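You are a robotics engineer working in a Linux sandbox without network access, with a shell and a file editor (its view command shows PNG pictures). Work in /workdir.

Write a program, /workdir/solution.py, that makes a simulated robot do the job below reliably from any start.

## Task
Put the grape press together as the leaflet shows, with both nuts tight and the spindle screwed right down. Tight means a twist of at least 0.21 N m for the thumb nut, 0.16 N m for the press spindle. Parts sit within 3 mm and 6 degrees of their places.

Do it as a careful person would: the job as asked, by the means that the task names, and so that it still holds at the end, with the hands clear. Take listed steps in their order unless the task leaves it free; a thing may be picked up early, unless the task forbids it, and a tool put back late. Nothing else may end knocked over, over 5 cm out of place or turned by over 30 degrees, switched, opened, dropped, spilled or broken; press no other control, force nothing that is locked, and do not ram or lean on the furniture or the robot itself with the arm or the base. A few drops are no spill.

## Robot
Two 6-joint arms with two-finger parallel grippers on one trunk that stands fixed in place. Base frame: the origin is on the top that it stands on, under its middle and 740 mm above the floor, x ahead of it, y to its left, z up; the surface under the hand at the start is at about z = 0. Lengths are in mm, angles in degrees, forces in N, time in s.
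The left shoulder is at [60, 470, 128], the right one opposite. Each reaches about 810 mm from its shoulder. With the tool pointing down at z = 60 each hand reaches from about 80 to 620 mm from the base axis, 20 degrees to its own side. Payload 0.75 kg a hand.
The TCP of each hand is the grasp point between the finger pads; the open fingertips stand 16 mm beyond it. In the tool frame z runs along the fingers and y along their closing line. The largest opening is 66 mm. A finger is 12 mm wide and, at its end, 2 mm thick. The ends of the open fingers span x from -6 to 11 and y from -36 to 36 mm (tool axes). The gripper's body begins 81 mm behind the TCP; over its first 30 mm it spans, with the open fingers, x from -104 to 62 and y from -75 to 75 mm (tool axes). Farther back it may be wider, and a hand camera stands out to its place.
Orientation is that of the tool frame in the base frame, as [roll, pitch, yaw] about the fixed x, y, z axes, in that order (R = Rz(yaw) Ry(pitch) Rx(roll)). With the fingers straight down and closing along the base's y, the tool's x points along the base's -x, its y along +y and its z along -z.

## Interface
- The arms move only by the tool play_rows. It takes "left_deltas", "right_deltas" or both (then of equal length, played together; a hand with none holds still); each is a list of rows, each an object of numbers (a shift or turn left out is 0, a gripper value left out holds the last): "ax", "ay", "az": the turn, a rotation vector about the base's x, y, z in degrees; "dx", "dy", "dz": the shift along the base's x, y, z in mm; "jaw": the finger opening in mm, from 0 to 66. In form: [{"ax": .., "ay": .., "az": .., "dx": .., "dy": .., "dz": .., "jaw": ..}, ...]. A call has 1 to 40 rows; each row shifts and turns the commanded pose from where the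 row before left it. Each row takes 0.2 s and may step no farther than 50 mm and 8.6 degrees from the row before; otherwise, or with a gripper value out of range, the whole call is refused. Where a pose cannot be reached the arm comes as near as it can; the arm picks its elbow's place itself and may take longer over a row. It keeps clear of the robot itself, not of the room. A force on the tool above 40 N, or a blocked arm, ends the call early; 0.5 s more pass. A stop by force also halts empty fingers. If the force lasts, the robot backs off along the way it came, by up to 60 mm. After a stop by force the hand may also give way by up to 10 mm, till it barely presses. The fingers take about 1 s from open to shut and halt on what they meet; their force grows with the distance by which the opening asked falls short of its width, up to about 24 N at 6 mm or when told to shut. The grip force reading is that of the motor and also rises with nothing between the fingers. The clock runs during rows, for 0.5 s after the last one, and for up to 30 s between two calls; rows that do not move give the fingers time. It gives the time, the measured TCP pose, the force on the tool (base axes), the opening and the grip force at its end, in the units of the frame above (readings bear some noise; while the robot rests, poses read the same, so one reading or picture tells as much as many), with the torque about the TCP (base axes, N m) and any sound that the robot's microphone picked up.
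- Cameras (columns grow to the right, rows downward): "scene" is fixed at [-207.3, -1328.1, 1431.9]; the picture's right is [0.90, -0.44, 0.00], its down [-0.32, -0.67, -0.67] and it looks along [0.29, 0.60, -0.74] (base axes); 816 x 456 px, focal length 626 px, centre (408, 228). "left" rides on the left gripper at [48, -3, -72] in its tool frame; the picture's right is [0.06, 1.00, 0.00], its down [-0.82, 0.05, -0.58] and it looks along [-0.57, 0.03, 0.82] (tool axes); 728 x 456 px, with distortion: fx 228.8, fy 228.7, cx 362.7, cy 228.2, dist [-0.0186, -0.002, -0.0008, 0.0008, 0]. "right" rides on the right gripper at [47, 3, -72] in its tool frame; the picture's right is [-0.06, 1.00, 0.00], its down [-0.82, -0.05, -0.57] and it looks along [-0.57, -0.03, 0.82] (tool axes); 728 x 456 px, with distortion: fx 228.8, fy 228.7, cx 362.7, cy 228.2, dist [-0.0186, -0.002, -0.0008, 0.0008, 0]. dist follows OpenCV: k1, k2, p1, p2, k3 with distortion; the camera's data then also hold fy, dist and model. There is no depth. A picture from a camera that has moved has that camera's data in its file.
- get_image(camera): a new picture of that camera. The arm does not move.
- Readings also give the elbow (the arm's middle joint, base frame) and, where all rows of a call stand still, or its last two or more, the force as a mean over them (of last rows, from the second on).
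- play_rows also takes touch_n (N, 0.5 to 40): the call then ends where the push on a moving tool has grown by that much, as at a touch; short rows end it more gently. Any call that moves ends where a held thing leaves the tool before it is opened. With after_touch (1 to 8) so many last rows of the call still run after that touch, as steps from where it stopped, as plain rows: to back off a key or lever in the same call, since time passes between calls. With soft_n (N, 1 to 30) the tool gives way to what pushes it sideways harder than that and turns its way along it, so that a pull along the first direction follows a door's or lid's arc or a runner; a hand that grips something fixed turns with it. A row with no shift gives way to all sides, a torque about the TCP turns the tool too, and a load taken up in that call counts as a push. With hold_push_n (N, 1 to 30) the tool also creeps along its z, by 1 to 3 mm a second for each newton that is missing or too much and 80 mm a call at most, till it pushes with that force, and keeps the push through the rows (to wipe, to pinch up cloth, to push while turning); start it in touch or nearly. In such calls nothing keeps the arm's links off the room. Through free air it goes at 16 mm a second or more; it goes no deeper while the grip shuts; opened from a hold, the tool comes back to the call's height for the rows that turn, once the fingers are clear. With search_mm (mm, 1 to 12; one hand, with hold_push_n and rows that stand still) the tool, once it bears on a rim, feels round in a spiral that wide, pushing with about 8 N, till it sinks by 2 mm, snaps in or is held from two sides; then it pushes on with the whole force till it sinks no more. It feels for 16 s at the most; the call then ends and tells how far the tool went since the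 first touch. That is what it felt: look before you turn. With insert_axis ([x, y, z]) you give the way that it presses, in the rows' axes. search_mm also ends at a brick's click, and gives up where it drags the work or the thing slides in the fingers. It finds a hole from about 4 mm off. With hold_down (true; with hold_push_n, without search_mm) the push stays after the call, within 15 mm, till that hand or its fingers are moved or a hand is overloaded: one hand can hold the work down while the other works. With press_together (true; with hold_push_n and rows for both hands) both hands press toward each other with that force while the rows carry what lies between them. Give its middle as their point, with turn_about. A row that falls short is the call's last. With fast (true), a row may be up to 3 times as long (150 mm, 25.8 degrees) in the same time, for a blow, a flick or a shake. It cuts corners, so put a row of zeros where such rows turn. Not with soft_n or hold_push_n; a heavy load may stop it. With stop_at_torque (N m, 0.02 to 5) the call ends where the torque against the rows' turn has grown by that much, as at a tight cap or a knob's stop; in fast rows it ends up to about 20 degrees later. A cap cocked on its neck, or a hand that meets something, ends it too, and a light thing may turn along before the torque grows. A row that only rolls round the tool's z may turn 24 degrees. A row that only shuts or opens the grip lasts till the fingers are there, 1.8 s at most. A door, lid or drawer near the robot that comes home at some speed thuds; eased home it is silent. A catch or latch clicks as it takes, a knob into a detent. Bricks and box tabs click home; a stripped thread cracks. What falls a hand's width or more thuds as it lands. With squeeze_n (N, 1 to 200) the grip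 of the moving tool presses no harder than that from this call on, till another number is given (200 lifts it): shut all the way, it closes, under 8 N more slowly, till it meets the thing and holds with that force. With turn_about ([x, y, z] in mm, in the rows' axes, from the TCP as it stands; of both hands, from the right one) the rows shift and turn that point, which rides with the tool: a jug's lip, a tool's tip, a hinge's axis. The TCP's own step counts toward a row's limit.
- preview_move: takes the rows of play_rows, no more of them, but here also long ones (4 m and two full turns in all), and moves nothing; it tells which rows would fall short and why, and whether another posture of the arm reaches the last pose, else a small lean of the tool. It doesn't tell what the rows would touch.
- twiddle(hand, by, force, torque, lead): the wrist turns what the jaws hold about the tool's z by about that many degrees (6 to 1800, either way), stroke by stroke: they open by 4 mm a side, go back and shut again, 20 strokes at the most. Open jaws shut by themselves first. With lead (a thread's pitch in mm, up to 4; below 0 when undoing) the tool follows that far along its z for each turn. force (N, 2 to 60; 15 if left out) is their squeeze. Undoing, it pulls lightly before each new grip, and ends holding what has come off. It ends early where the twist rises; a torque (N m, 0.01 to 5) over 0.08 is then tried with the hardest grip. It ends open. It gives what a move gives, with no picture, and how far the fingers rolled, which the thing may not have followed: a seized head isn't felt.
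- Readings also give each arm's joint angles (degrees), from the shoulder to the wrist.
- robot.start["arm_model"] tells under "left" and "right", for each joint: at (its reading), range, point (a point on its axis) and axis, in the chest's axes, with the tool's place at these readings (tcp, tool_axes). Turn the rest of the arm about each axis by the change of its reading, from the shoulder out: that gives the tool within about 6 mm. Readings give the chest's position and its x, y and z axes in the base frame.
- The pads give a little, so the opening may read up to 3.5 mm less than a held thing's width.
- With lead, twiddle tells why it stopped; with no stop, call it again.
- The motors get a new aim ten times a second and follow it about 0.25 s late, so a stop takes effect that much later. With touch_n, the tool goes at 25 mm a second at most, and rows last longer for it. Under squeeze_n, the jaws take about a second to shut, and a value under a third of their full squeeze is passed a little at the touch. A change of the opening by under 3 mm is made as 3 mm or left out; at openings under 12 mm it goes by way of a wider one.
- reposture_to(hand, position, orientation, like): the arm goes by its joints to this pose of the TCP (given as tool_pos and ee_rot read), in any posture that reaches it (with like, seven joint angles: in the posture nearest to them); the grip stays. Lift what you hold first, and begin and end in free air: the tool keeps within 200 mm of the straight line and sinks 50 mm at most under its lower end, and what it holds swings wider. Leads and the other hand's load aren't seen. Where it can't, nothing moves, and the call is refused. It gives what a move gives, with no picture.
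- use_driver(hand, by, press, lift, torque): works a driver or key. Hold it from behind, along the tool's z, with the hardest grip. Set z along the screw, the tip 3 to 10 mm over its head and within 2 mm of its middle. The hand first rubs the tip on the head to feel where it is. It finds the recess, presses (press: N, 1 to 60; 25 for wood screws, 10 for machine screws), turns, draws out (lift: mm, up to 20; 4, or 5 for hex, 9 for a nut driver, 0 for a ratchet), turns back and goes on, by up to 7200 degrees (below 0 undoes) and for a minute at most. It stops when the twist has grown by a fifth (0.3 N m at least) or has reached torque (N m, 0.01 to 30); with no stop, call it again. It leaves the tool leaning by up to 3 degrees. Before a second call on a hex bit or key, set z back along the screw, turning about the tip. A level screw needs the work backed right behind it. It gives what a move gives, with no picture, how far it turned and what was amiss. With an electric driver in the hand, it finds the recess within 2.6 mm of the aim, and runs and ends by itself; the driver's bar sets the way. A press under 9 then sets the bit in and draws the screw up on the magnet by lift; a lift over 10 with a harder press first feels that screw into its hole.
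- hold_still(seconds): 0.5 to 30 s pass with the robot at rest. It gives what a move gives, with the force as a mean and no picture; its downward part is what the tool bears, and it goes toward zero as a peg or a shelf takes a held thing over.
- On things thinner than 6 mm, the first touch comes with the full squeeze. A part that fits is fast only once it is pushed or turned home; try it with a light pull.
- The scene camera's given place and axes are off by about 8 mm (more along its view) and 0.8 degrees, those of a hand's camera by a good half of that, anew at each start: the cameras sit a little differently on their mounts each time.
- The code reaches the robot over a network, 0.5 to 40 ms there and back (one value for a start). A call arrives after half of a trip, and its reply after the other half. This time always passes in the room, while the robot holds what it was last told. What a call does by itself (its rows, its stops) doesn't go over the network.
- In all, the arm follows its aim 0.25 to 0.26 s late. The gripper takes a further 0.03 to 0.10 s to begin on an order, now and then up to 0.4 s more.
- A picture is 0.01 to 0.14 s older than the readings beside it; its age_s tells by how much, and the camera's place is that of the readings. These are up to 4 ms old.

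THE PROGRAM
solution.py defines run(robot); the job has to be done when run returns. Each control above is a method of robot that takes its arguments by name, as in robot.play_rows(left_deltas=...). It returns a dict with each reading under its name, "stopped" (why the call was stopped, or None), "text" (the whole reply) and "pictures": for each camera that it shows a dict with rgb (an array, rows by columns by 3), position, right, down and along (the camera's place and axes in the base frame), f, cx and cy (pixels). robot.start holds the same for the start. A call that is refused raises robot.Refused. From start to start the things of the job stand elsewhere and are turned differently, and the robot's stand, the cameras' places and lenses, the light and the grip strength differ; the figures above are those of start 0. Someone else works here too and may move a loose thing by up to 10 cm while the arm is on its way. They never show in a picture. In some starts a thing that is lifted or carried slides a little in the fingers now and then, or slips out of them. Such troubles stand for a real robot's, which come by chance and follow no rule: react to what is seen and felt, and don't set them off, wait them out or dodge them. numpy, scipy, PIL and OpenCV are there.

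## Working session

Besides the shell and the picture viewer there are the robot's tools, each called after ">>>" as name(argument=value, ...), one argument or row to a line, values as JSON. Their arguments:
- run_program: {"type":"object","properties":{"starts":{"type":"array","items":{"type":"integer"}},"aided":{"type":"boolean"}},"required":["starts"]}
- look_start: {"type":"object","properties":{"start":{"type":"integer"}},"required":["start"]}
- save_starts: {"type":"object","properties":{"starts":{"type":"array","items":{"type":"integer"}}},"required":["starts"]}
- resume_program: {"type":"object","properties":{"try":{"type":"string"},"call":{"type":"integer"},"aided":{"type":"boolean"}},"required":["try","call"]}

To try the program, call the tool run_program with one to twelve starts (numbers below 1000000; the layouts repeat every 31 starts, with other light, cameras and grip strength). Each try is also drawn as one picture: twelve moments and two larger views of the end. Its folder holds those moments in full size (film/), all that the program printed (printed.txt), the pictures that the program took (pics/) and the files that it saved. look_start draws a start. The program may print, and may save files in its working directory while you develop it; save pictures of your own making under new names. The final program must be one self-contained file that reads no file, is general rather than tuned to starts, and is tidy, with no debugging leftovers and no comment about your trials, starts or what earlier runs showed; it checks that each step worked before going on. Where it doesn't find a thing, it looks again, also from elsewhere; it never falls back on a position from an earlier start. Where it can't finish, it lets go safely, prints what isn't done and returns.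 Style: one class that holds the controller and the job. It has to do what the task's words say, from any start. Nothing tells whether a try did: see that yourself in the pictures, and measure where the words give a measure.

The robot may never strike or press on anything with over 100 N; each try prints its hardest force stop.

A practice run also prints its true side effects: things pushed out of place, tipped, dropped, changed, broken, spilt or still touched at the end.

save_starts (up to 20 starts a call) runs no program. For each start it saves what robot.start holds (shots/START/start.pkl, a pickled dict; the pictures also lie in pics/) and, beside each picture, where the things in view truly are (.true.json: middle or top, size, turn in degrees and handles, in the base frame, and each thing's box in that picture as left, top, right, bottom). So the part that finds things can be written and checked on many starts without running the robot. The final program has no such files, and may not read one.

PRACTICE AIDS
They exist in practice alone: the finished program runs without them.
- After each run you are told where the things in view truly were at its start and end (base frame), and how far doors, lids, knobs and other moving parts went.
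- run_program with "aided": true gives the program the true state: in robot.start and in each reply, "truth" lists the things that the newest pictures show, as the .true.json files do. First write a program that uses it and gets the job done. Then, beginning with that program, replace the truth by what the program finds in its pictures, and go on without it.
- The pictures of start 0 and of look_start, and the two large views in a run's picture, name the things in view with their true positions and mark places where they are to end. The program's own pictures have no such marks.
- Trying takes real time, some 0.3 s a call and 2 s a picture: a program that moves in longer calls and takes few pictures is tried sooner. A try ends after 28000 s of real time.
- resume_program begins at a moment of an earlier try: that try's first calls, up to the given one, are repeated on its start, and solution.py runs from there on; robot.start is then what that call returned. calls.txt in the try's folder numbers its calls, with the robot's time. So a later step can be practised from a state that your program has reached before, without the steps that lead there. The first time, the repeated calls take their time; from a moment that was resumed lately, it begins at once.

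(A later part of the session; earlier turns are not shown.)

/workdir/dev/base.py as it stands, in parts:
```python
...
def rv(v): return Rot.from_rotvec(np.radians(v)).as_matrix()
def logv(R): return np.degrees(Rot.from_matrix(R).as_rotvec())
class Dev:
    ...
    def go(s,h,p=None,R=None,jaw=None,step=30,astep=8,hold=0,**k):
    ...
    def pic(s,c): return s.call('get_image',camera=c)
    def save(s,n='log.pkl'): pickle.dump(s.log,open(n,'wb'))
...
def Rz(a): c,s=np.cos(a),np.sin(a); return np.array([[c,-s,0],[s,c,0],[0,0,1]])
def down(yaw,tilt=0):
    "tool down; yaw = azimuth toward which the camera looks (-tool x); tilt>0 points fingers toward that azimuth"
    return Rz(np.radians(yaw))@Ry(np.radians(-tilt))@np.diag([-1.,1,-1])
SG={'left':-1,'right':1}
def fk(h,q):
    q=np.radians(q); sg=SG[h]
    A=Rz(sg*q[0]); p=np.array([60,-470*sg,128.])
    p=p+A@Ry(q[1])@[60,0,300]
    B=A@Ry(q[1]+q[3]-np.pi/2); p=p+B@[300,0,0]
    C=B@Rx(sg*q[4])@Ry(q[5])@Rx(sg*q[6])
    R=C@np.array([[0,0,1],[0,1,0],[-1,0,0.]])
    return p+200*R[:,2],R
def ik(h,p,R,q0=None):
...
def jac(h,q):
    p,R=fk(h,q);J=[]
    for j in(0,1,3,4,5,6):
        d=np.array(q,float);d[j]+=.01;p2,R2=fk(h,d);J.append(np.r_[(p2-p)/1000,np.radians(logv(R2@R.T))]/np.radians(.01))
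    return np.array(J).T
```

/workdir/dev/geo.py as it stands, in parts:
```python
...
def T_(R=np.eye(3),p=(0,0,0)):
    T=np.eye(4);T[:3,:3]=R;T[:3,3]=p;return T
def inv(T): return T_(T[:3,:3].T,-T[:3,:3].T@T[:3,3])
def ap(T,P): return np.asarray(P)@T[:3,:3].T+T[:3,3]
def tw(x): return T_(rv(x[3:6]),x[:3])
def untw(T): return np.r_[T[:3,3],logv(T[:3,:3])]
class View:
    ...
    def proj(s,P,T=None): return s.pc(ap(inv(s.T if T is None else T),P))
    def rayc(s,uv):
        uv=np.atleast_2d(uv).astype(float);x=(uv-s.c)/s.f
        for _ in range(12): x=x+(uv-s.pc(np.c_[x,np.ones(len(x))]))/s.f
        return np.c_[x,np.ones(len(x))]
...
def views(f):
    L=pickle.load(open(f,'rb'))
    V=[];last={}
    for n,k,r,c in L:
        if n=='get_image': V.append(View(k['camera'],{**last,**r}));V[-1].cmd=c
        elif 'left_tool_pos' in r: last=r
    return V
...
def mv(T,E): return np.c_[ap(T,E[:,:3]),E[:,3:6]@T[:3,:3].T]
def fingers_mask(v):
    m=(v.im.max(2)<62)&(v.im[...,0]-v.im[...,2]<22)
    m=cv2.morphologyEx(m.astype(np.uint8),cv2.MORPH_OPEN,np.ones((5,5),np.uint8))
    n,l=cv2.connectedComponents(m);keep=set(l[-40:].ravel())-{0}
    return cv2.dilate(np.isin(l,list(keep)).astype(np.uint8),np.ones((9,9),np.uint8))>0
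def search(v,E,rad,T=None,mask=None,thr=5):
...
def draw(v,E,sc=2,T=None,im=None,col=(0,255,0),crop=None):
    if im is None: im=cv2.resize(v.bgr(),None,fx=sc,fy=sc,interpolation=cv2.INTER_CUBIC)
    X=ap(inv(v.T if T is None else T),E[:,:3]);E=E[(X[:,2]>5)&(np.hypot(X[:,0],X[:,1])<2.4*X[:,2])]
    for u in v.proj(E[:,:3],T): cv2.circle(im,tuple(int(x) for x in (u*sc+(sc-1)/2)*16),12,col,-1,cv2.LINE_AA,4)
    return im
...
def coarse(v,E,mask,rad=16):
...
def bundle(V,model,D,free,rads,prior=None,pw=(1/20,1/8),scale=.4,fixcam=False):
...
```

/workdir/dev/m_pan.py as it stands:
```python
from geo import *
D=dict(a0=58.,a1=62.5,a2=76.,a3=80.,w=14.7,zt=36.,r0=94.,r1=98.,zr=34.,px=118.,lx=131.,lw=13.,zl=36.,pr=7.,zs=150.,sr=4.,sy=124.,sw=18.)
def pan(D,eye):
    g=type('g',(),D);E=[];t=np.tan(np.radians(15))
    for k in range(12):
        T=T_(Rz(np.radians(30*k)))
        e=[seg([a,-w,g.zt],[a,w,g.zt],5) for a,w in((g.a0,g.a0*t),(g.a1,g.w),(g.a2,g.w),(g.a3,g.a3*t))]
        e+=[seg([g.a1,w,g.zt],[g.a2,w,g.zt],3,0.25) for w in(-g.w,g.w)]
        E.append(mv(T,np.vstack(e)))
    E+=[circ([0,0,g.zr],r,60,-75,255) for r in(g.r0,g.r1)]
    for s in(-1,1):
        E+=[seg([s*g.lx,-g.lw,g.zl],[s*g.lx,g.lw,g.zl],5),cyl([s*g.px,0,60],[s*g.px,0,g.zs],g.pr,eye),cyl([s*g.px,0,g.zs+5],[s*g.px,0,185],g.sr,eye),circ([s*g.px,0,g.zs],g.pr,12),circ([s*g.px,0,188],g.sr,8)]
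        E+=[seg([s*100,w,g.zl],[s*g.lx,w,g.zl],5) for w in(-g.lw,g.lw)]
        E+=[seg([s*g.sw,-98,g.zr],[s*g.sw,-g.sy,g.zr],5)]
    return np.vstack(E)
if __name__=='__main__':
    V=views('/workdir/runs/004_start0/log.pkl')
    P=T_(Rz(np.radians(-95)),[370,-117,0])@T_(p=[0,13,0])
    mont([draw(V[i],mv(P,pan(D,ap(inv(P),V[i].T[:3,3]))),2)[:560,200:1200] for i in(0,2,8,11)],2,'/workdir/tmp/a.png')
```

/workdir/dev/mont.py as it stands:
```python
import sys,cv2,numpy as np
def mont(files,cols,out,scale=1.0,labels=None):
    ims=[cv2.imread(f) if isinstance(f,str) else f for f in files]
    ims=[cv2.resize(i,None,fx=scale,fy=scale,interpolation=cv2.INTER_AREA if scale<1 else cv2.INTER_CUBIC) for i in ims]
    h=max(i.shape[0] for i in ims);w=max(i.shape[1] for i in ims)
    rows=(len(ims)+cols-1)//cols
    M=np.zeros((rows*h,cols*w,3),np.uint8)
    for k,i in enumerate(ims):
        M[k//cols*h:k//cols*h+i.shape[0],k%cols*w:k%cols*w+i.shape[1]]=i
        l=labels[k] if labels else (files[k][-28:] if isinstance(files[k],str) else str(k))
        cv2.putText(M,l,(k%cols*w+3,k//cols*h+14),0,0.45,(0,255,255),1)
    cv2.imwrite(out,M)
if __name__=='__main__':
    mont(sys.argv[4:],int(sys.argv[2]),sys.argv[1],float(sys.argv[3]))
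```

View /workdir/tmp/a.png

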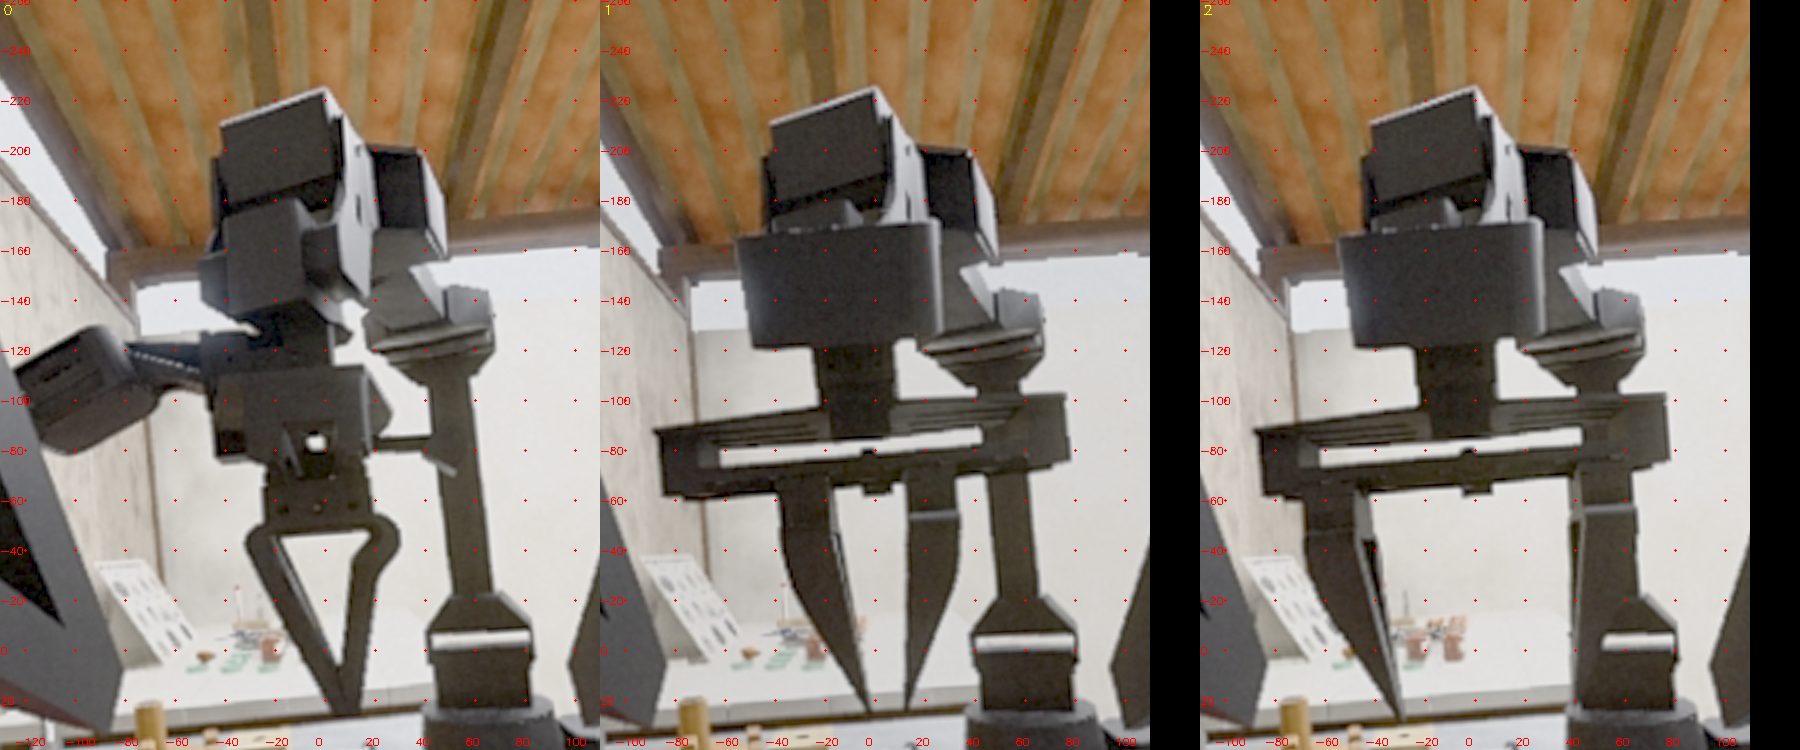

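```bash
cd /workdir/dev
cat > k2.py <<'E'
from m_pan import *
import json,io,contextlib
np.set_printoptions(linewidth=220,suppress=True)
D,TT=pickle.load(open('pan.pkl','rb'));D['sy']=121
def fitpan(v,P):
    model=lambda D,eye:mv(P,pan(D,ap(inv(P),eye)))
    v.mask=fingers_mask(v);best=None;T0=v.T.copy()
    for roll in(-4,0,4):
        v.T=T0@tw([0,0,0,0,0,roll]);coarse(v,model(D,v.T[:3,3]),v.mask,24)
        with contextlib.redirect_stdout(io.StringIO()): bundle([v],model,D,[],[6,5,4,3,2,2])
        q,n,ok=search(v,model(D,v.T[:3,3]),2,mask=v.mask);r=((v.proj(model(D,v.T[:3,3])[:,:3])-q)*n).sum(1);g=(abs(r[ok])<.4).sum()
        if best is None or g>best[0]: best=(g,v.T,ok.sum())
    v.T=best[1];M=inv(v.tool)@v.T0;t=v.T@inv(M)
    print(v.cam,best[0],best[2],'cam',untw(inv(v.T0)@v.T).round(1),'tcp',(t[:3,3]-v.tool[:3,3]).round(1),logv(t[:3,:3]@v.tool[:3,:3].T).round(1),v.q)
if __name__=='__main__':
  V=views('../runs/007_start0/log.pkl')
  P=T_(Rz(np.radians(-95)),[370,-117,0])@T_(p=[0,10,0])
  for i in(0,5,10,14,15,16,17,18,19): fitpan(V[i],P)
  for s in(1,2,4,6,9,12,13,14,15):
    d=pickle.load(open(f'../shots/{s}/start.pkl','rb'));t=[t for t in json.load(open(f'../shots/{s}/pics/000_scene.true.json'))['things'] if 'pan' in t['name']][0]
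    P=T_(Rz(np.radians(t['yaw'])),t['centre'][:2]+[0])@T_(p=[0,10,0])
    for c in('left','right'): print(s,end=' ');fitpan(View(c,d),P)
E
python3 k2.py
```

```text
right 380 545 cam [15.5  0.2  0.2 -0.7 -0.5  0.7] tcp [-5.5 13.7  0.4] [ 0.3 -0.6 -0.9] [ 67.6 -12.    0.  108.8   0.3  83.9  37.7]
left 320 565 cam [-7.2 -5.1  2.7 -3.5  0.4  3.6] tcp [-4.6 -5.1 -1.9] [-1.6 -4.  -2.7] [ 66.7 -22.5   0.  116.5   0.9  86.7   7.1]
left 322 468 cam [-3.2 -1.   0.5 -1.  -0.3  5.5] tcp [-3.5 -0.6  0.8] [-1.  -5.4 -0.8] [ 59.7 -13.    0.  115.9  39.9  39.3 -53.9]
left 408 549 cam [-5.2 -1.7  2.1 -3.2  0.6  3.2] tcp [-1.5 -5.5  0.3] [-1.4 -3.8 -2.2] [ 59.9  27.4   0.   49.2   1.3 103.5   0.1]
left 410 546 cam [-4.4 -0.5  1.  -3.3 -0.1  3.7] tcp [-2.  -5.2  3.3] [-1.2 -4.3 -2.1] [60.7 28.5  0.  49.5  1.  82.1  0.4]
left 356 531 cam [ 0.4  0.5  3.2 -2.2  0.6  3.9] tcp [ 1.6 -4.9  0.8] [-2.2 -3.5 -2. ] [ 58.   39.2   0.   30.4   9.3  98.7 -29.7]
left 336 433 cam [-6.3 -2.7 -3.5 -3.8 -1.8  2.9] tcp [-5.2 -7.4  4.7] [-0.6 -4.  -3.1] [ 67.7  26.4   0.   62.1 -11.5  76.8  38.2]
left 354 508 cam [-8.7 -2.5 -5.8 -3.5 -2.8  2.4] tcp [-9.5 -9.4  5.7] [-0.9 -3.7 -3.4] [ 76.6  26.4   0.   69.6 -22.1  64.3  52.7]
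left 351 514 cam [-9.2 -2.3 -5.5 -3.6 -2.8  2.5] tcp [ -9.5 -10.    5.7] [-0.8 -3.8 -3.5] [ 76.6  26.4   0.   69.8 -22.3  64.1  52.8]
1 left 279 489 cam [ 8.7  4.3 -5.9  3.   1.3 -2.3] tcp [-4.3 10.2  5. ] [-0.5  3.   2.7] [ 53.4  25.6   0.   52.8   0.1 102.2  53.2]
1 right 439 533 cam [ 9.2 -2.1 -3.5 -1.5  1.6  0.1] tcp [-1.2 11.8  3. ] [ 1.3 -1.6  0.8] [39.5  3.5  0.  80.7 -0.1 96.5 39.4]
2 left 370 409 cam [ 8.8  5.8  0.6  3.1  0.5 -0.1] tcp [0.6 9.5 0.5] [0.1 3.1 0.4] [49.9  5.4  0.  82.1  0.1 93.1 49.8]
2 right 336 401 cam [-3.2 10.2  0.5  3.2  1.  -2.4] tcp [ 4.4 -2.2  3. ] [-0.4  3.3  2.5] [ 60.7  20.5   0.   55.1   0.  105.3  60.7]
4 left 104 292 cam [-4.7 -4.5  0.8 -1.4 -1.4  4.1] tcp [-1.2 -6.6 -2.2] [ 1.3 -1.3 -4.2] [50.8 10.8  0.  75.1  0.  94.9 50.6]
4 right 201 433 cam [13.2 -9.4  5.5 -3.2 -0.7 -3.1] tcp [ 0.1 12.1 -7.1] [-2.6 -3.   2.2] [ 51.4  16.2   0.   59.    0.  105.6  51.2]
6 left 282 346 cam [ 6.6  3.9  1.3  2.  -1.9  0.6] tcp [ 1.1  3.9 -0.3] [-1.3  1.9 -1.5] [51.9 17.1  0.  66.   0.  97.6 51.7]
6 right 372 416 cam [ 3.3  1.5 -8.5 -0.1 -0.6  0.9] tcp [-3.3  2.7  7.9] [ 0.  -0.2 -1. ] [ 50.1   8.8   0.   67.2   0.  104.5  50. ]
9 left 176 334 cam [ 2.5 -0.7 -0.7 -0.9  2.4 -1.7] tcp [-0.3  6.1  1.1] [ 1.1 -0.9  2.8] [ 53.8  30.8   0.   38.9   0.  111.1  53.7]
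9 right 334 396 cam [-0.8  0.2 -9.1  1.6  0.   0.3] tcp [-7.  -0.2  6.4] [ 0.3  1.6 -0.2] [ 28.6  -4.7   0.   84.4   0.1 100.8  28.4]
12 left 355 434 cam [ 2.2  0.9 -5.7  0.6  2.4  0.2] tcp [-3.6  5.5  4.9] [2.1 0.7 1.2] [ 53.4  25.6   0.   53.1   0.  102.2  53.2]
12 right 334 438 cam [-2.7  1.4  3.7 -1.4  0.8 -2.3] tcp [ 4.8 -1.9 -1.1] [-0.7 -1.3  2.3] [50.6 10.1  0.  75.9  0.  94.7 50.5]
13 left 399 513 cam [-7.1 -2.2 -3.1 -5.   4.3  2. ] tcp [ 2.4 -0.7  5.9] [ 4.9 -4.7  0.8] [ 50.6  11.6   0.   64.9   0.  104.2  50.5]
13 right 392 490 cam [-0.3  2.4 -3.4  0.9  3.2 -2.9] tcp [-1.   4.4  3.5] [1.  0.9 4.2] [ 51.1  14.    0.   63.6   0.  103.2  51.1]
14 left 361 415 cam [ 0.   0.4  4.4 -2.1  2.8  1.6] tcp [ 5.2  4.5 -1.5] [ 3.3 -1.9  0.3] [49.8  5.2  0.  82.3  0.2 93.  49.7]
14 right 343 429 cam [ 6.2 -6.  -4.9 -0.6  0.9 -0.1] tcp [-6.5  7.9  1.1] [ 0.7 -0.6  0.6] [ 52.1  20.2   0.   54.4   0.  106.2  51.9]
15 left 309 372 cam [-5.7 -1.6 -2.9 -0.5  0.7 -1.9] tcp [-2.1 -4.9  1.8] [-0.4 -0.5  1.9] [ 63.8  47.2   0.   14.2   0.  119.4  63.7]
15 right 231 304 cam [-11.    0.4  -6.    2.    4.4  -1.6] tcp [-6.2 -4.2  3.8] [2.8 1.9 3.8] [25.1 -3.5  0.  92.8 -0.1 91.3 25.2]
```

```bash
cd /workdir; cat dev/base.py > solution.py; cat >> solution.py <<'E'
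def run(robot):
    d=Dev(robot);rng=np.random.default_rng(0)
    t=[t for t in robot.start['truth'] if 'pan' in t['name']][0];c=np.array(t['centre'][:2])
    d.go('left',[250,380,260]);d.go('right',[250,-380,260])
    for h in('left','right'):
        sg=SG[h];sh=np.array([60,-470*sg]);n=0
        for it in range(3000):
            p=np.r_[c+[rng.uniform(-200,120),-sg*rng.uniform(-40,260)],rng.uniform(225,300)]
            a=np.degrees(np.arctan2(*(c-p[:2])[::-1])) if np.linalg.norm(c-p[:2])>50 else rng.uniform(-150,150)
            R=down(a+rng.uniform(-25,25),rng.uniform(-20,45));R=R@rv([rng.uniform(-20,20),0,0])
            X=R.T@(np.r_[c,30]-p)-[48,0,-72];u=np.degrees(np.arctan2(-X[0],X[2]))
            if not -2<u<32 or abs(X[1])>.5*np.linalg.norm(X): continue
            q=ik(h,p,R)
            if q is None or q[3]<12 or q[5]>118 or q[5]<25 or abs(q[6])>165: continue
            if abs(q[6]-d.last[h+'_joint angles'][6])>150: continue
            if d.go(h,p,R,hold=1): d.pic(h);n+=1
            if n>=26: break
        d.go(h,None,down(45*sg));d.go(h,[250,-380*sg,260],down(0))
    d.save()
E
```

```text
(no output)
```

>>> run_program(
  starts=[13],
  aided=true,
)

```text
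start 13: the program ran to its end; ended at 122 s after 108 calls; force stops 0; side effects: none; picture: runs/008_start13/film.png
truly, at the start (base frame, mm): grape press pan middle [347.0, -37.0, 94.0], turned -91.0 degrees; drain board middle [469.0, -262.0, 17.0], turned -86.0 degrees; oak stave middle [288.0, 253.0, 51.0], turned -95.0 degrees; oak stave middle [284.0, 207.0, 51.0], turned -95.0 degrees; oak stave middle [280.0, 161.0, 51.0], turned -95.0 degrees; oak stave middle [342.0, 248.0, 51.0], turned -95.0 degrees; oak stave middle [338.0, 202.0, 51.0], turned -95.0 degrees; oak stave middle [334.0, 156.0, 51.0], turned -95.0 degrees; oak stave middle [306.0, -224.0, 51.0], turned -93.0 degrees; oak stave middle [304.0, -270.0, 51.0], turned -93.0 degrees; oak stave middle [301.0, -316.0, 51.0], turned -93.0 degrees; oak stave middle [360.0, -227.0, 51.0], turned -93.0 degrees; oak stave middle [358.0, -273.0, 51.0], turned -93.0 degrees; oak stave middle [355.0, -319.0, 51.0], turned -93.0 degrees; basket hoop middle [521.0, 272.0, 9.0], turned -6.0 degrees; pressing plate middle [556.0, -431.0, 43.0], turned -129.0 degrees
truly, at the end (base frame, mm): grape press pan middle [347.0, -37.0, 94.0], turned -91.0 degrees; drain board middle [469.0, -262.0, 17.0], turned -86.0 degrees; oak stave middle [288.0, 253.0, 51.0], turned -95.0 degrees; oak stave middle [284.0, 207.0, 51.0], turned -95.0 degrees; oak stave middle [280.0, 161.0, 51.0], turned -95.0 degrees; oak stave middle [342.0, 248.0, 51.0], turned -95.0 degrees; oak stave middle [338.0, 202.0, 51.0], turned -95.0 degrees; oak stave middle [334.0, 156.0, 51.0], turned -95.0 degrees; oak stave middle [306.0, -224.0, 51.0], turned -93.0 degrees; oak stave middle [304.0, -270.0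, 51.0], turned -93.0 degrees; oak stave middle [301.0, -316.0, 51.0], turned -93.0 degrees; oak stave middle [360.0, -227.0, 51.0], turned -93.0 degrees; oak stave middle [358.0, -273.0, 51.0], turned -93.0 degrees; oak stave middle [355.0, -319.0, 51.0], turned -93.0 degrees; basket hoop middle [521.0, 272.0, 9.0], turned -6.0 degrees; pressing plate middle [556.0, -431.0, 43.0], turned -129.0 degrees
SKIP left [454.4127635  104.16089732 263.63702752] None
SKIP right [341.56021283 -24.89713802 243.15708016] None
```

```bash
cd /workdir/dev; cat > k3.py <<'E'
from k2 import *
V=views('../runs/008_start13/log.pkl')
P=T_(Rz(np.radians(-91)),[347,-37,0])@T_(p=[0,10,0])
model=lambda D,eye:mv(P,pan(D,ap(inv(P),eye)))
out=[]
for v in V:
    M=inv(v.tool)@v.T0;e={'left':[4.9,-4.7,.8],'right':[1,.9,4.2]}[v.cam]
    v.T=T_(rv(e)@v.tool[:3,:3],v.tool[:3,3]+[0,2,4])@M
    with contextlib.redirect_stdout(io.StringIO()): fitpan(v,P)
    E=model(D,v.T[:3,3]);q,n,ok=search(v,E,2,mask=v.mask);r=((v.proj(E[:,:3])-q)*n).sum(1);v.g=(abs(r[ok])<.4).mean()
    out.append((v.cam,v.T0,v.T,v.tool,v.q,v.g))
print([round(o[-1],2) for o in out])
pickle.dump(out,open('k3.pkl','wb'))
good=[v for v in V if v.g>.6]
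bundle(good,model,D,[k for k in D if k not in('px','sy')],[2,2,1.5])
E
python3 k3.py; cat > k4.py <<'E'
from geo import *
np.set_printoptions(linewidth=220,suppress=True)
O=pickle.load(open('k3.pkl','rb'));I=[0,1,3,4,5,6]
for h in('left','right'):
    S=[o for o in O if o[0]==h and o[5]>.6]
    Ms=[inv(o[3])@o[1] for o in S];M=T_(Rot.from_matrix([m[:3,:3] for m in Ms]).mean().as_matrix(),np.mean([m[:3,3] for m in Ms],0))
    def pred(x,o):
        t=o[1]@inv(M);q=ik(h,t[:3,3],t[:3,:3]);g=-jac(h,q)[2]
        q[I]+=x[6:12]+np.r_[0,x[12]*g[1],x[13]*g[2],x[14]*g[3],x[14]*g[4],0]+x[21:27]*np.radians(q[I]-[50,20,60,0,90,0])
        p,R=fk(h,q);B=T_(p=[60,-470*SG[h],0]);return B@tw(x[15:21])@inv(B)@T_(R,p)@M@tw(x[:6])
    for name,sig in(('off',np.r_[[5]*3,[.6]*3,[3]*6,[1e-3]*3,.5,.5,.5,1e-3,1e-3,.1,[1e-3]*6]),('off+grav',np.r_[[5]*3,[.6]*3,[3]*6,[3]*3,.5,.5,.5,1e-3,1e-3,.1,[1e-3]*6]),('+base',np.r_[[5]*3,[.6]*3,[3]*6,[3]*3,[20]*3,[3]*3,[1e-3]*6]),('+gain',np.r_[[5]*3,[.6]*3,[3]*6,[3]*3,[20]*3,[3]*3,[2]*6])):
        rr=lambda x:np.array([untw(inv(pred(x,o)@inv(M))@o[2]@inv(M)) for o in S])
        s=least_squares(lambda x:np.r_[(rr(x)/np.repeat([.7,.15],3)).ravel(),x/sig],np.zeros(27),x_scale=sig,loss='soft_l1')
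        print(h,len(S),name,rr(s.x).std(0).round(2));print('   ',s.x.round(1))
E
python3 k4.py
```

```text
[np.float64(0.57), np.float64(0.75), np.float64(0.64), np.float64(0.78), np.float64(0.76), np.float64(0.77), np.float64(0.58), np.float64(0.63), np.float64(0.65), np.float64(0.62), np.float64(0.71), np.float64(0.65), np.float64(0.64), np.float64(0.65), np.float64(0.58), np.float64(0.73), np.float64(0.62), np.float64(0.7), np.float64(0.67), np.float64(0.24), np.float64(0.67), np.float64(0.7), np.float64(0.79), np.float64(0.3), np.float64(0.75), np.float64(0.5), np.float64(0.8), np.float64(0.72), np.float64(0.74), np.float64(0.75), np.float64(0.68), np.float64(0.7), np.float64(0.68), np.float64(0.71), np.float64(0.77), np.float64(0.65), np.float64(0.73), np.float64(0.8), np.float64(0.68), np.float64(0.75), np.float64(0.72), np.float64(0.73), np.float64(0.64), np.float64(0.75), np.float64(0.66), np.float64(0.76), np.float64(0.72), np.float64(0.64), np.float64(0.69), np.float64(0.69), np.float64(0.54), np.float64(0.77)]
med res 0.184 {'a0': 57.44, 'a1': 63.67, 'a2': 76.32, 'a3': 81.65, 'w': 14.29, 'zt': 39.72, 'r0': 94.69, 'r1': 99.83, 'zr': 39.74, 'px': 114.96, 'lx': 130.05, 'lw': 15.31, 'zl': 38.14, 'pr': 7.35, 'zs': 158.35, 'sr': 3.66, 'sy': 121.0, 'sw': 17.34}
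left 20 off [1.5  2.1  3.53 0.4  0.39 0.17]
    [-1.7  0.4 -8.5 -0.   0.8  0.3  1.9  0.5 -0.1 -6.5  0.1  1.1  0.  -0.  -0.  -1.3 -5.5  0.   0.  -0.  -0.   0.   0.  -0.   0.   0.   0. ]
left 20 off+grav [1.56 2.04 3.59 0.42 0.33 0.19]
    [-2.   0.5 -8.9  0.1  0.7  0.4  1.9 -0.1  0.  -6.5  0.1  1.1  1.  -0.  -1.9 -1.  -5.8 -0.2  0.  -0.  -0.   0.   0.   0.  -0.   0.   0. ]
left 20 +base [1.59 1.78 3.64 0.4  0.3  0.2 ]
    [ -0.1   1.3  -8.9   0.2   0.5   0.3   0.7   0.2   0.3  -6.4   0.    0.8   1.4  -0.6  -1.2  -2.9 -10.3  -2.6  -0.6  -0.6  -0.7   0.    0.    0.   -0.    0.    0. ]
left 20 +gain [1.1  1.52 3.51 0.43 0.3  0.23]
    [ 0.   0.6 -5.4  0.1  0.6  0.3  0.8  1.9 -1.1 -6.3  0.1  1.  -1.2  2.8  0.3 -2.7 -7.5  1.6 -0.5 -0.7 -0.8  0.4  1.4  0.8  0.   1.   0.2]
right 25 off [1.44 1.64 0.85 0.21 0.24 0.14]
    [ 1.6  1.3 -4.7  0.1 -0.1 -0.2 -0.3 -0.1  0.2  1.2 -1.  -4.2  0.  -0.  -0.  -0.8  0.1 -0.7 -0.  -0.  -0.  -0.   0.  -0.  -0.   0.   0. ]
right 25 off+grav [1.54 1.47 0.81 0.18 0.22 0.17]
    [ 1.6  1.5 -5.   0.2 -0.1 -0.2 -0.2 -0.8  0.6  1.2 -1.1 -4.1  1.4 -0.5 -0.4 -0.2  0.5 -0.8 -0.  -0.  -0.  -0.   0.   0.  -0.  -0.   0. ]
right 25 +base [1.5  1.52 0.8  0.17 0.22 0.15]
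    [ 1.3  2.9 -6.3  0.2  0.  -0.1 -0.2 -0.9  0.9  1.2 -0.9 -4.2  1.7 -1.6 -0.   0.6  2.8 -4.3  0.2 -0.2 -0.2 -0.   0.   0.  -0.  -0.   0. ]
right 25 +gain [1.19 1.12 0.69 0.19 0.22 0.13]
    [ 0.7  0.6 -1.9  0.2 -0.  -0.1 -0.2  1.2 -0.7  1.3 -1.  -4.2 -1.2  1.9  0.8 -0.4  1.   1.4  0.3 -0.4 -0.2  0.3  1.5  1.  -0.1  0.8  0.2]
```

```bash
cd /workdir/dev; cat > k5.py <<'E'
from k2 import *
V=views('../runs/008_start13/log.pkl');O=pickle.load(open('k3.pkl','rb'))
P=T_(Rz(np.radians(-91)),[347,-37,0])@T_(p=[0,10,0])
for v,o in zip(V,O): v.T=o[2];v.g=o[5]
import geo
K=dict(df=0,dcx=0,dcy=0,dk=0)
old=View.pc
cur={}
def pc(s,X):
    u=old(s,X)-s.c;r2=((u/s.f)**2).sum(-1)[...,None]
    return u*(1+cur['df']/100+cur['dk']/100*r2)+s.c+[cur['dcx'],cur['dcy']]
View.pc=pc
def model(D,eye): cur.update({k:D[k] for k in K});return mv(P,pan(D,ap(inv(P),eye)))
for h in('left','right'):
    D2={**D,**K};good=[v for v in V if v.g>.6 and v.cam==h]
    # keep intrinsics current while differencing
    import numpy as np
    def bundle2(V,D,free,rads):
        for rad in rads:
            obs=[]
            for v in V:
                if not hasattr(v,'mask'): v.mask=fingers_mask(v)
                obs.append(search(v,model(D,v.T[:3,3]),rad,mask=v.mask))
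            for it in range(2):
                nf=len(free);n=nf+6*len(V);H=np.eye(n)*1e-3;b=np.zeros(n);allr=[]
                for k,(v,(q,nn,ok)) in enumerate(zip(V,obs)):
                    f=lambda D_,T:((v.proj(model(D_,v.T[:3,3])[ok,:3],T)-q[ok])*nn[ok]).sum(1)
                    r=f(D,v.T);J=np.array([(f({**D,x:D[x]+.01},v.T)-r)/.01 for x in free]+[(f(D,v.T@tw(np.eye(6)[j]*.01))-r)/.01 for j in range(6)]).T
                    w=1/(1+(r/.3)**2)/.09;ix=np.r_[:nf,nf+6*k:nf+6*k+6];H[np.ix_(ix,ix)]+=J.T@(J*w[:,None]);b[ix]-=J.T@(w*r);allr.append(r)
                x=np.linalg.solve(H,b)
                for j,nm in enumerate(free): D[nm]+=x[j]
                for k,v in enumerate(V): v.T=v.T@tw(x[nf+6*k:nf+6*k+6])
        print(h,np.median(abs(np.concatenate(allr))).round(3),{k:round(float(D[k]),2) for k in D})
    bundle2(good,D2,[k for k in D2 if k not in('r1','sy')],[2.5,2,2,2,1.5,1.5])
    if h=='left': mont([draw(v,model(D2,v.T[:3,3]),2)[:600,300:1200] for v in good[:4]],2,'../tmp/a.png')
pickle.dump([(v.cam,v.T0,v.T,v.tool,v.q,v.g) for v in V],open('k5.pkl','wb'))
E
python3 k5.py; sed -i 's/k3.pkl/k5.pkl/' k4.py; python3 k4.py
```

```text
left 0.188 {'a0': 58.04, 'a1': 64.29, 'a2': 77.07, 'a3': 82.45, 'w': 14.4, 'zt': 37.96, 'r0': 95.58, 'r1': 100.92, 'zr': 37.88, 'px': 116.29, 'lx': 131.3, 'lw': 15.53, 'zl': 36.61, 'pr': 7.44, 'zs': 157.74, 'sr': 3.75, 'sy': 121.0, 'sw': 18.32, 'df': 2.51, 'dcx': -0.89, 'dcy': 0.69, 'dk': 0.58}
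right 0.154 {'a0': 58.02, 'a1': 64.34, 'a2': 77.12, 'a3': 82.54, 'w': 14.45, 'zt': 37.96, 'r0': 95.78, 'r1': 100.92, 'zr': 37.64, 'px': 116.44, 'lx': 131.32, 'lw': 15.73, 'zl': 35.92, 'pr': 7.48, 'zs': 157.83, 'sr': 3.65, 'sy': 121.0, 'sw': 15.44, 'df': 2.65, 'dcx': -0.49, 'dcy': -0.51, 'dk': 1.06}
left 20 off [1.75 2.28 3.6  0.59 0.25 0.16]
    [ -2.9   0.3 -13.8  -0.1   0.5   0.3   1.9   0.9  -0.4  -6.2   0.    1.1   0.    0.    0.   -0.1  -1.7   5.3   0.   -0.   -0.    0.    0.    0.   -0.   -0.    0. ]
left 20 off+grav [1.79 2.17 3.64 0.48 0.28 0.15]
    [ -3.2  -0.4 -12.8  -0.1   0.5   0.3   1.9   0.   -0.5  -6.3  -0.    1.    1.5   0.8   2.4  -0.2  -2.4   5.9   0.   -0.   -0.    0.    0.    0.   -0.    0.    0. ]
left 20 +base [1.9  1.72 3.69 0.41 0.26 0.19]
    [ -2.6  -1.7 -10.    0.1   0.4   0.3   0.9   0.5   0.3  -6.2  -0.4   1.    2.3  -0.1   4.4   0.7  -6.1   7.9  -1.   -0.9  -0.9  -0.    0.    0.   -0.    0.    0. ]
left 20 +gain [1.07 1.27 3.28 0.46 0.25 0.16]
    [-1.7 -2.5 -4.8 -0.2  0.5  0.3  1.   3.  -1.7 -6.1 -0.3  1.3 -0.7  3.   8.8 -0.8 -0.4 15.1 -0.9 -1.  -1.   0.4  2.1  1.8  0.2  2.   0.3]
right 25 off [1.95 2.12 1.44 0.28 0.26 0.19]
    [ 2.8  1.6 -9.7  0.5 -0.2 -0.4 -0.2 -0.2  0.3  1.4 -1.2 -4.   0.  -0.   0.  -0.4 -2.9  3.1  0.   0.  -0.  -0.   0.  -0.  -0.  -0.  -0. ]
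right 25 off+grav [2.07 1.82 1.   0.18 0.25 0.2 ]
    [ 2.6  1.  -9.2  0.4 -0.2 -0.3 -0.3 -1.5  1.4  1.4 -1.3 -4.1  2.5 -2.2  3.6  0.1 -1.2  4.2  0.   0.  -0.   0.   0.   0.   0.  -0.   0. ]
right 25 +base [1.7  1.73 0.98 0.14 0.17 0.25]
    [ 2.1 -1.3 -4.7  0.6 -0.1 -0.2 -0.1 -0.6  1.5  1.3 -1.5 -4.   3.3 -2.2  7.2  1.7 -0.   9.   1.1 -0.8 -0.1 -0.   0.   0.   0.  -0.   0. ]
right 25 +gain [1.11 1.01 0.97 0.18 0.17 0.25]
    [ 1.1 -4.4  0.9  0.5 -0.1 -0.2 -0.1  1.8 -0.2  1.3 -1.7 -3.9  0.5  0.4 12.3 -0.1 -2.5 16.   1.2 -1.1 -0.1  0.4  1.8  1.4  0.6  1.2  0.2]
```

View /workdir/tmp/a.png

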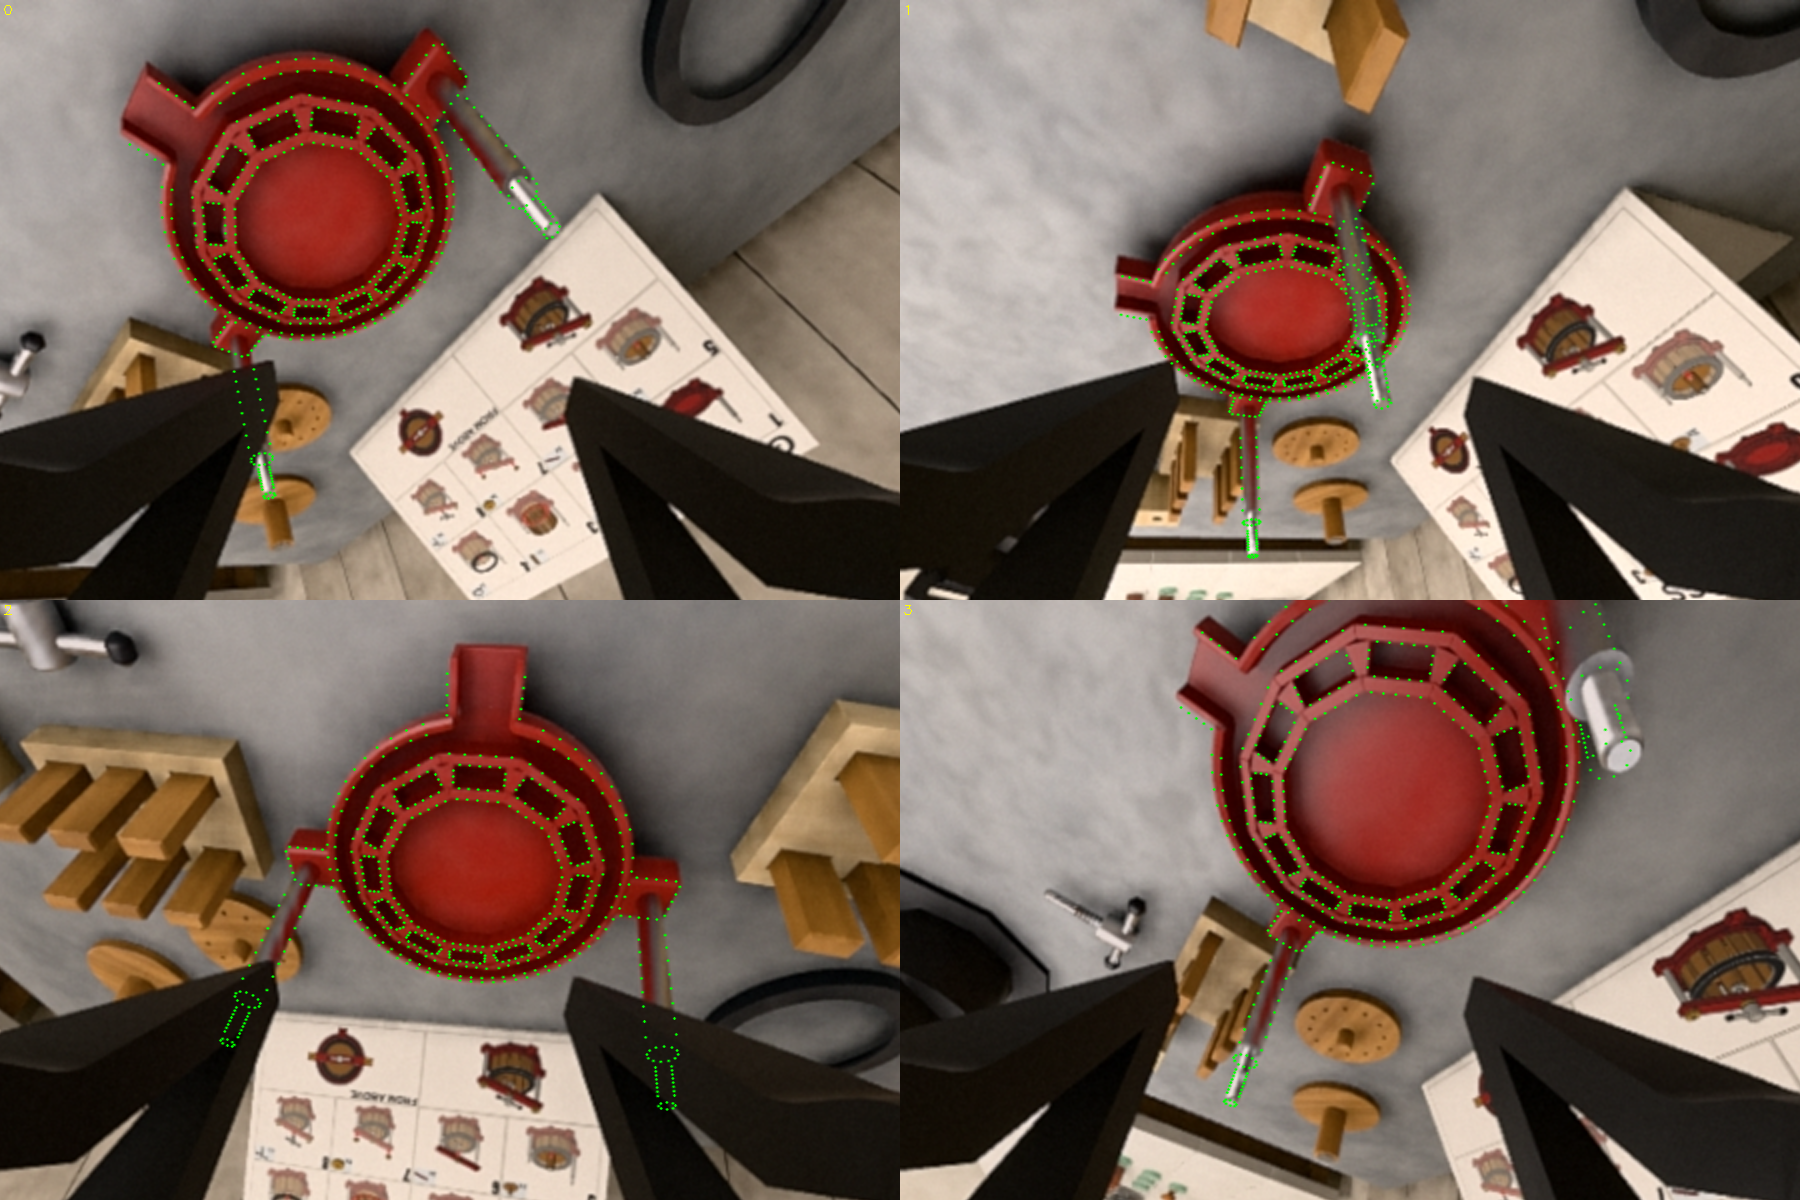

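```bash
cd /workdir/dev; cat > k6.py <<'E'
from k2 import *
import scipy.sparse as sp, scipy.sparse.linalg as sl
V=views('../runs/008_start13/log.pkl');O=pickle.load(open('k3.pkl','rb'))
P=T_(Rz(np.radians(-91)),[347,-37,0])@T_(p=[0,10,0])
for v,o in zip(V,O): v.T=o[2];v.g=o[5]
V=[v for v in V if v.g>.55]
sift=cv2.SIFT_create(contrastThreshold=.02,enable_precise_upscale=True)
for v in V:
    v.mask=fingers_mask(v);k,v.des=sift.detectAndCompute(cv2.cvtColor(v.rgb,cv2.COLOR_RGB2GRAY),(~v.mask).astype(np.uint8));v.kp=np.array([x.pt for x in k]);v.d=v.rayc(v.kp)@v.T[:3,:3].T;v.d/=np.linalg.norm(v.d,axis=1)[:,None]
bf=cv2.BFMatcher();par={}
def find(a):
    while par.setdefault(a,a)!=a: a=par[a]
    return a
for i,a in enumerate(V):
    for j,b in enumerate(V[:i]):
        t=b.T[:3,3]-a.T[:3,3]
        for m,n in bf.knnMatch(a.des,b.des,k=2):
            if m.distance<.7*n.distance:
                nn=np.cross(t,a.d[m.queryIdx]);nn/=np.linalg.norm(nn)
                if abs(nn@b.d[m.trainIdx])<.03: par[find((i,m.queryIdx))]=find((j,m.trainIdx))
tr={}
for a in list(par): tr.setdefault(find(a),[]).append(a)
X=[];obs=[]
for t in tr.values():
    if len(t)<3 or len({a for a,b in t})<len(t): continue
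    A=sum(np.eye(3)-np.outer(V[i].d[k],V[i].d[k]) for i,k in t);b=sum((np.eye(3)-np.outer(V[i].d[k],V[i].d[k]))@V[i].T[:3,3] for i,k in t)
    if np.linalg.eigvalsh(A)[0]<.01: continue
    x=np.linalg.solve(A,b)
    if max(np.linalg.norm(V[i].proj(x[None])-V[i].kp[k]) for i,k in t)>10: continue
    obs+=[(i,len(X),*V[i].kp[k]) for i,k in t];X.append(x)
X=np.array(X);obs=np.array(obs);print(len(X),len(obs))
K={h:np.zeros(5) for h in SG}
def pr(v,T,X,k):
    u=v.proj(X,T)-v.c;r2=((u/v.f)**2).sum(-1)[...,None];return u*(1+k[0]/100+k[3]/100*r2+k[4]/100*r2*r2)+v.c+k[1:3]
names=['a0','a1','a2','a3','w','r0','zr'];D['zt']=D['zr']=38
def ring(D): E=pan(D,np.array([0,0,999.]))[:312+120];return mv(P,E)
for it in range(10):
    nd=len(names);n0=10+nd;n=n0+6*len(V)+3*len(X);rows=[];R=[];st=[];st2=[]
    for i,v in enumerate(V):
        k=K[v.cam];ko=0 if v.cam=='left' else 5;o=obs[obs[:,0]==i];ix=o[:,1].astype(int);e=.01
        f=lambda T,X_,k:(pr(v,T,X_,k)-o[:,2:]).ravel()
        r=f(v.T,X[ix],k);J=np.zeros((len(r),n));st.append(r)
        for j in range(5): J[:,ko+j]=(f(v.T,X[ix],k+np.eye(5)[j]*e)-r)/e
        for j in range(6): J[:,n0+6*i+j]=(f(v.T@tw(np.eye(6)[j]*e),X[ix],k)-r)/e
        for j in range(3): J[np.arange(len(r)),np.repeat(n0+6*len(V)+3*ix+j,2)]=(f(v.T,X[ix]+np.eye(3)[j]*e,k)-r)/e
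        s=2 if it<2 else .4;w=1/np.sqrt(1+(r/s)**2)/s;rows.append(sp.csr_matrix(J*w[:,None]));R.append(r*w)
        E=ring(D);old=v.proj;v.proj=lambda Pp,T=None,v=v,k=k:(lambda u:u*(1+k[0]/100+k[3]/100*((u/v.f)**2).sum(-1)[...,None]+k[4]/100*((u/v.f)**2).sum(-1)[...,None]**2)+v.c+k[1:3])(View.proj(v,Pp,T)-v.c)
        q,nn,ok=search(v,E,2,mask=v.mask);del v.proj
        f=lambda T,E,k:((pr(v,T,E[ok,:3],k)-q[ok])*nn[ok]).sum(1)
        r=f(v.T,E,k);J=np.zeros((len(r),n));st2.append(r)
        for j in range(5): J[:,ko+j]=(f(v.T,E,k+np.eye(5)[j]*e)-r)/e
        for j in range(6): J[:,n0+6*i+j]=(f(v.T@tw(np.eye(6)[j]*e),E,k)-r)/e
        for j,nm in enumerate(names): J[:,10+j]=(f(v.T,ring({**D,nm:D[nm]+e}),k)-r)/e
        w=1/np.sqrt(1+(r/.3)**2)/.6;rows.append(sp.csr_matrix(J*w[:,None]));R.append(r*w)
    J=sp.vstack(rows);R=np.concatenate(R);x=sl.spsolve((J.T@J+1e-4*sp.eye(n)).tocsc(),-J.T@R)
    K['left']+=x[:5];K['right']+=x[5:10]
    for j,nm in enumerate(names): D[nm]+=x[10+j]
    for i,v in enumerate(V): v.T=v.T@tw(x[n0+6*i:n0+6*i+6])
    X+=x[n0+6*len(V):].reshape(-1,3)
print(np.median(abs(np.concatenate(st))),np.median(abs(np.concatenate(st2))),K,{k:round(D[k],2) for k in names})
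print(np.histogram(X[:,2],np.arange(-14,16,2)))
pickle.dump([(v.cam,v.T0,v.T,v.tool,v.q,1) for v in V],open('k5.pkl','wb'))
E
time python3 k6.py;python3 k4.py
```

```text
1220 6212
0.13115148511231212 0.16103800864808407 {'left': array([ 0.15071676, -0.6362299 , -0.55939245,  0.01384913,  0.00103509]), 'right': array([ 0.4819221 , -0.41414495,  0.08585234,  0.21176616, -0.04012984])} {'a0': np.float64(58.04), 'a1': np.float64(64.35), 'a2': np.float64(77.12), 'a3': np.float64(82.53), 'w': np.float64(14.43), 'r0': np.float64(95.69), 'zr': np.float64(38.1)}
(array([ 4,  4,  7,  3,  9,  6, 14,  6, 15, 12, 13, 20, 33, 33]), array([-14, -12, -10,  -8,  -6,  -4,  -2,   0,   2,   4,   6,   8,  10,  12,  14]))
left 23 off [1.03 1.04 1.11 0.12 0.24 0.17]
    [-1.6  0.1 -8.1 -0.   0.5  0.3  2.1  0.6 -0.4 -6.5  0.2  1.2  0.  -0.  -0.  -0.7 -3.6  1.3  0.  -0.  -0.   0.   0.  -0.   0.   0.  -0. ]
left 23 off+grav [1.05 0.97 1.09 0.12 0.24 0.18]
    [-1.7  0.2 -8.2 -0.   0.5  0.3  2.   0.1 -0.4 -6.5  0.2  1.2  0.9  0.5 -0.3 -0.4 -4.   1.   0.  -0.  -0.   0.   0.   0.  -0.   0.  -0. ]
left 23 +base [1.02 0.97 1.08 0.12 0.23 0.17]
    [-1.2 -0.7 -7.6 -0.1  0.5  0.2  1.   0.2 -0.3 -6.4  0.1  1.1  0.7  0.3  0.1 -1.7 -4.5  2.4  0.  -0.  -1.   0.   0.   0.  -0.  -0.  -0. ]
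left 23 +gain [0.59 0.76 0.72 0.13 0.19 0.19]
    [-0.4 -1.2 -5.3 -0.2  0.5  0.2  1.   1.4 -1.5 -6.4  0.3  1.2 -1.2  1.8  2.8 -2.8 -2.2  4.5  0.3 -0.  -1.   0.3  1.1  0.9  0.4  0.9 -0. ]
right 25 off [0.66 0.73 0.82 0.08 0.1  0.05]
    [ 1.5  0.9 -4.8  0.1 -0.1 -0.2 -0.3 -0.1  0.   1.3 -1.  -4.1  0.  -0.   0.  -0.7 -1.9  0.7  0.   0.  -0.   0.   0.  -0.  -0.  -0.  -0. ]
right 25 off+grav [0.7  0.63 0.6  0.08 0.1  0.05]
    [ 1.4  0.8 -4.9  0.  -0.1 -0.2 -0.3 -0.6  0.8  1.3 -1.  -4.2  1.  -1.8  1.4 -0.1 -1.   0.8  0.   0.  -0.   0.  -0.   0.   0.  -0.  -0. ]
right 25 +base [0.6  0.6  0.47 0.06 0.08 0.04]
    [ 0.9  0.  -3.5  0.1 -0.1 -0.3 -0.1 -0.3  0.3  1.2 -1.1 -4.2  0.9 -0.6  1.6 -2.6 -0.8  3.   0.3  0.1 -0.1  0.   0.   0.   0.  -0.   0. ]
right 25 +gain [0.37 0.24 0.4  0.07 0.07 0.07]
    [ 0.7 -0.5 -1.9  0.  -0.2 -0.3 -0.1 -0.2  0.1  1.2 -1.  -4.1  1.  -1.4  3.6 -2.6 -2.3  4.   0.1  0.2 -0.1  0.3  0.4  0.6  0.5  0.3  0.1]
real	1m8.517s
user	1m16.642s
sys	0m2.108s
```

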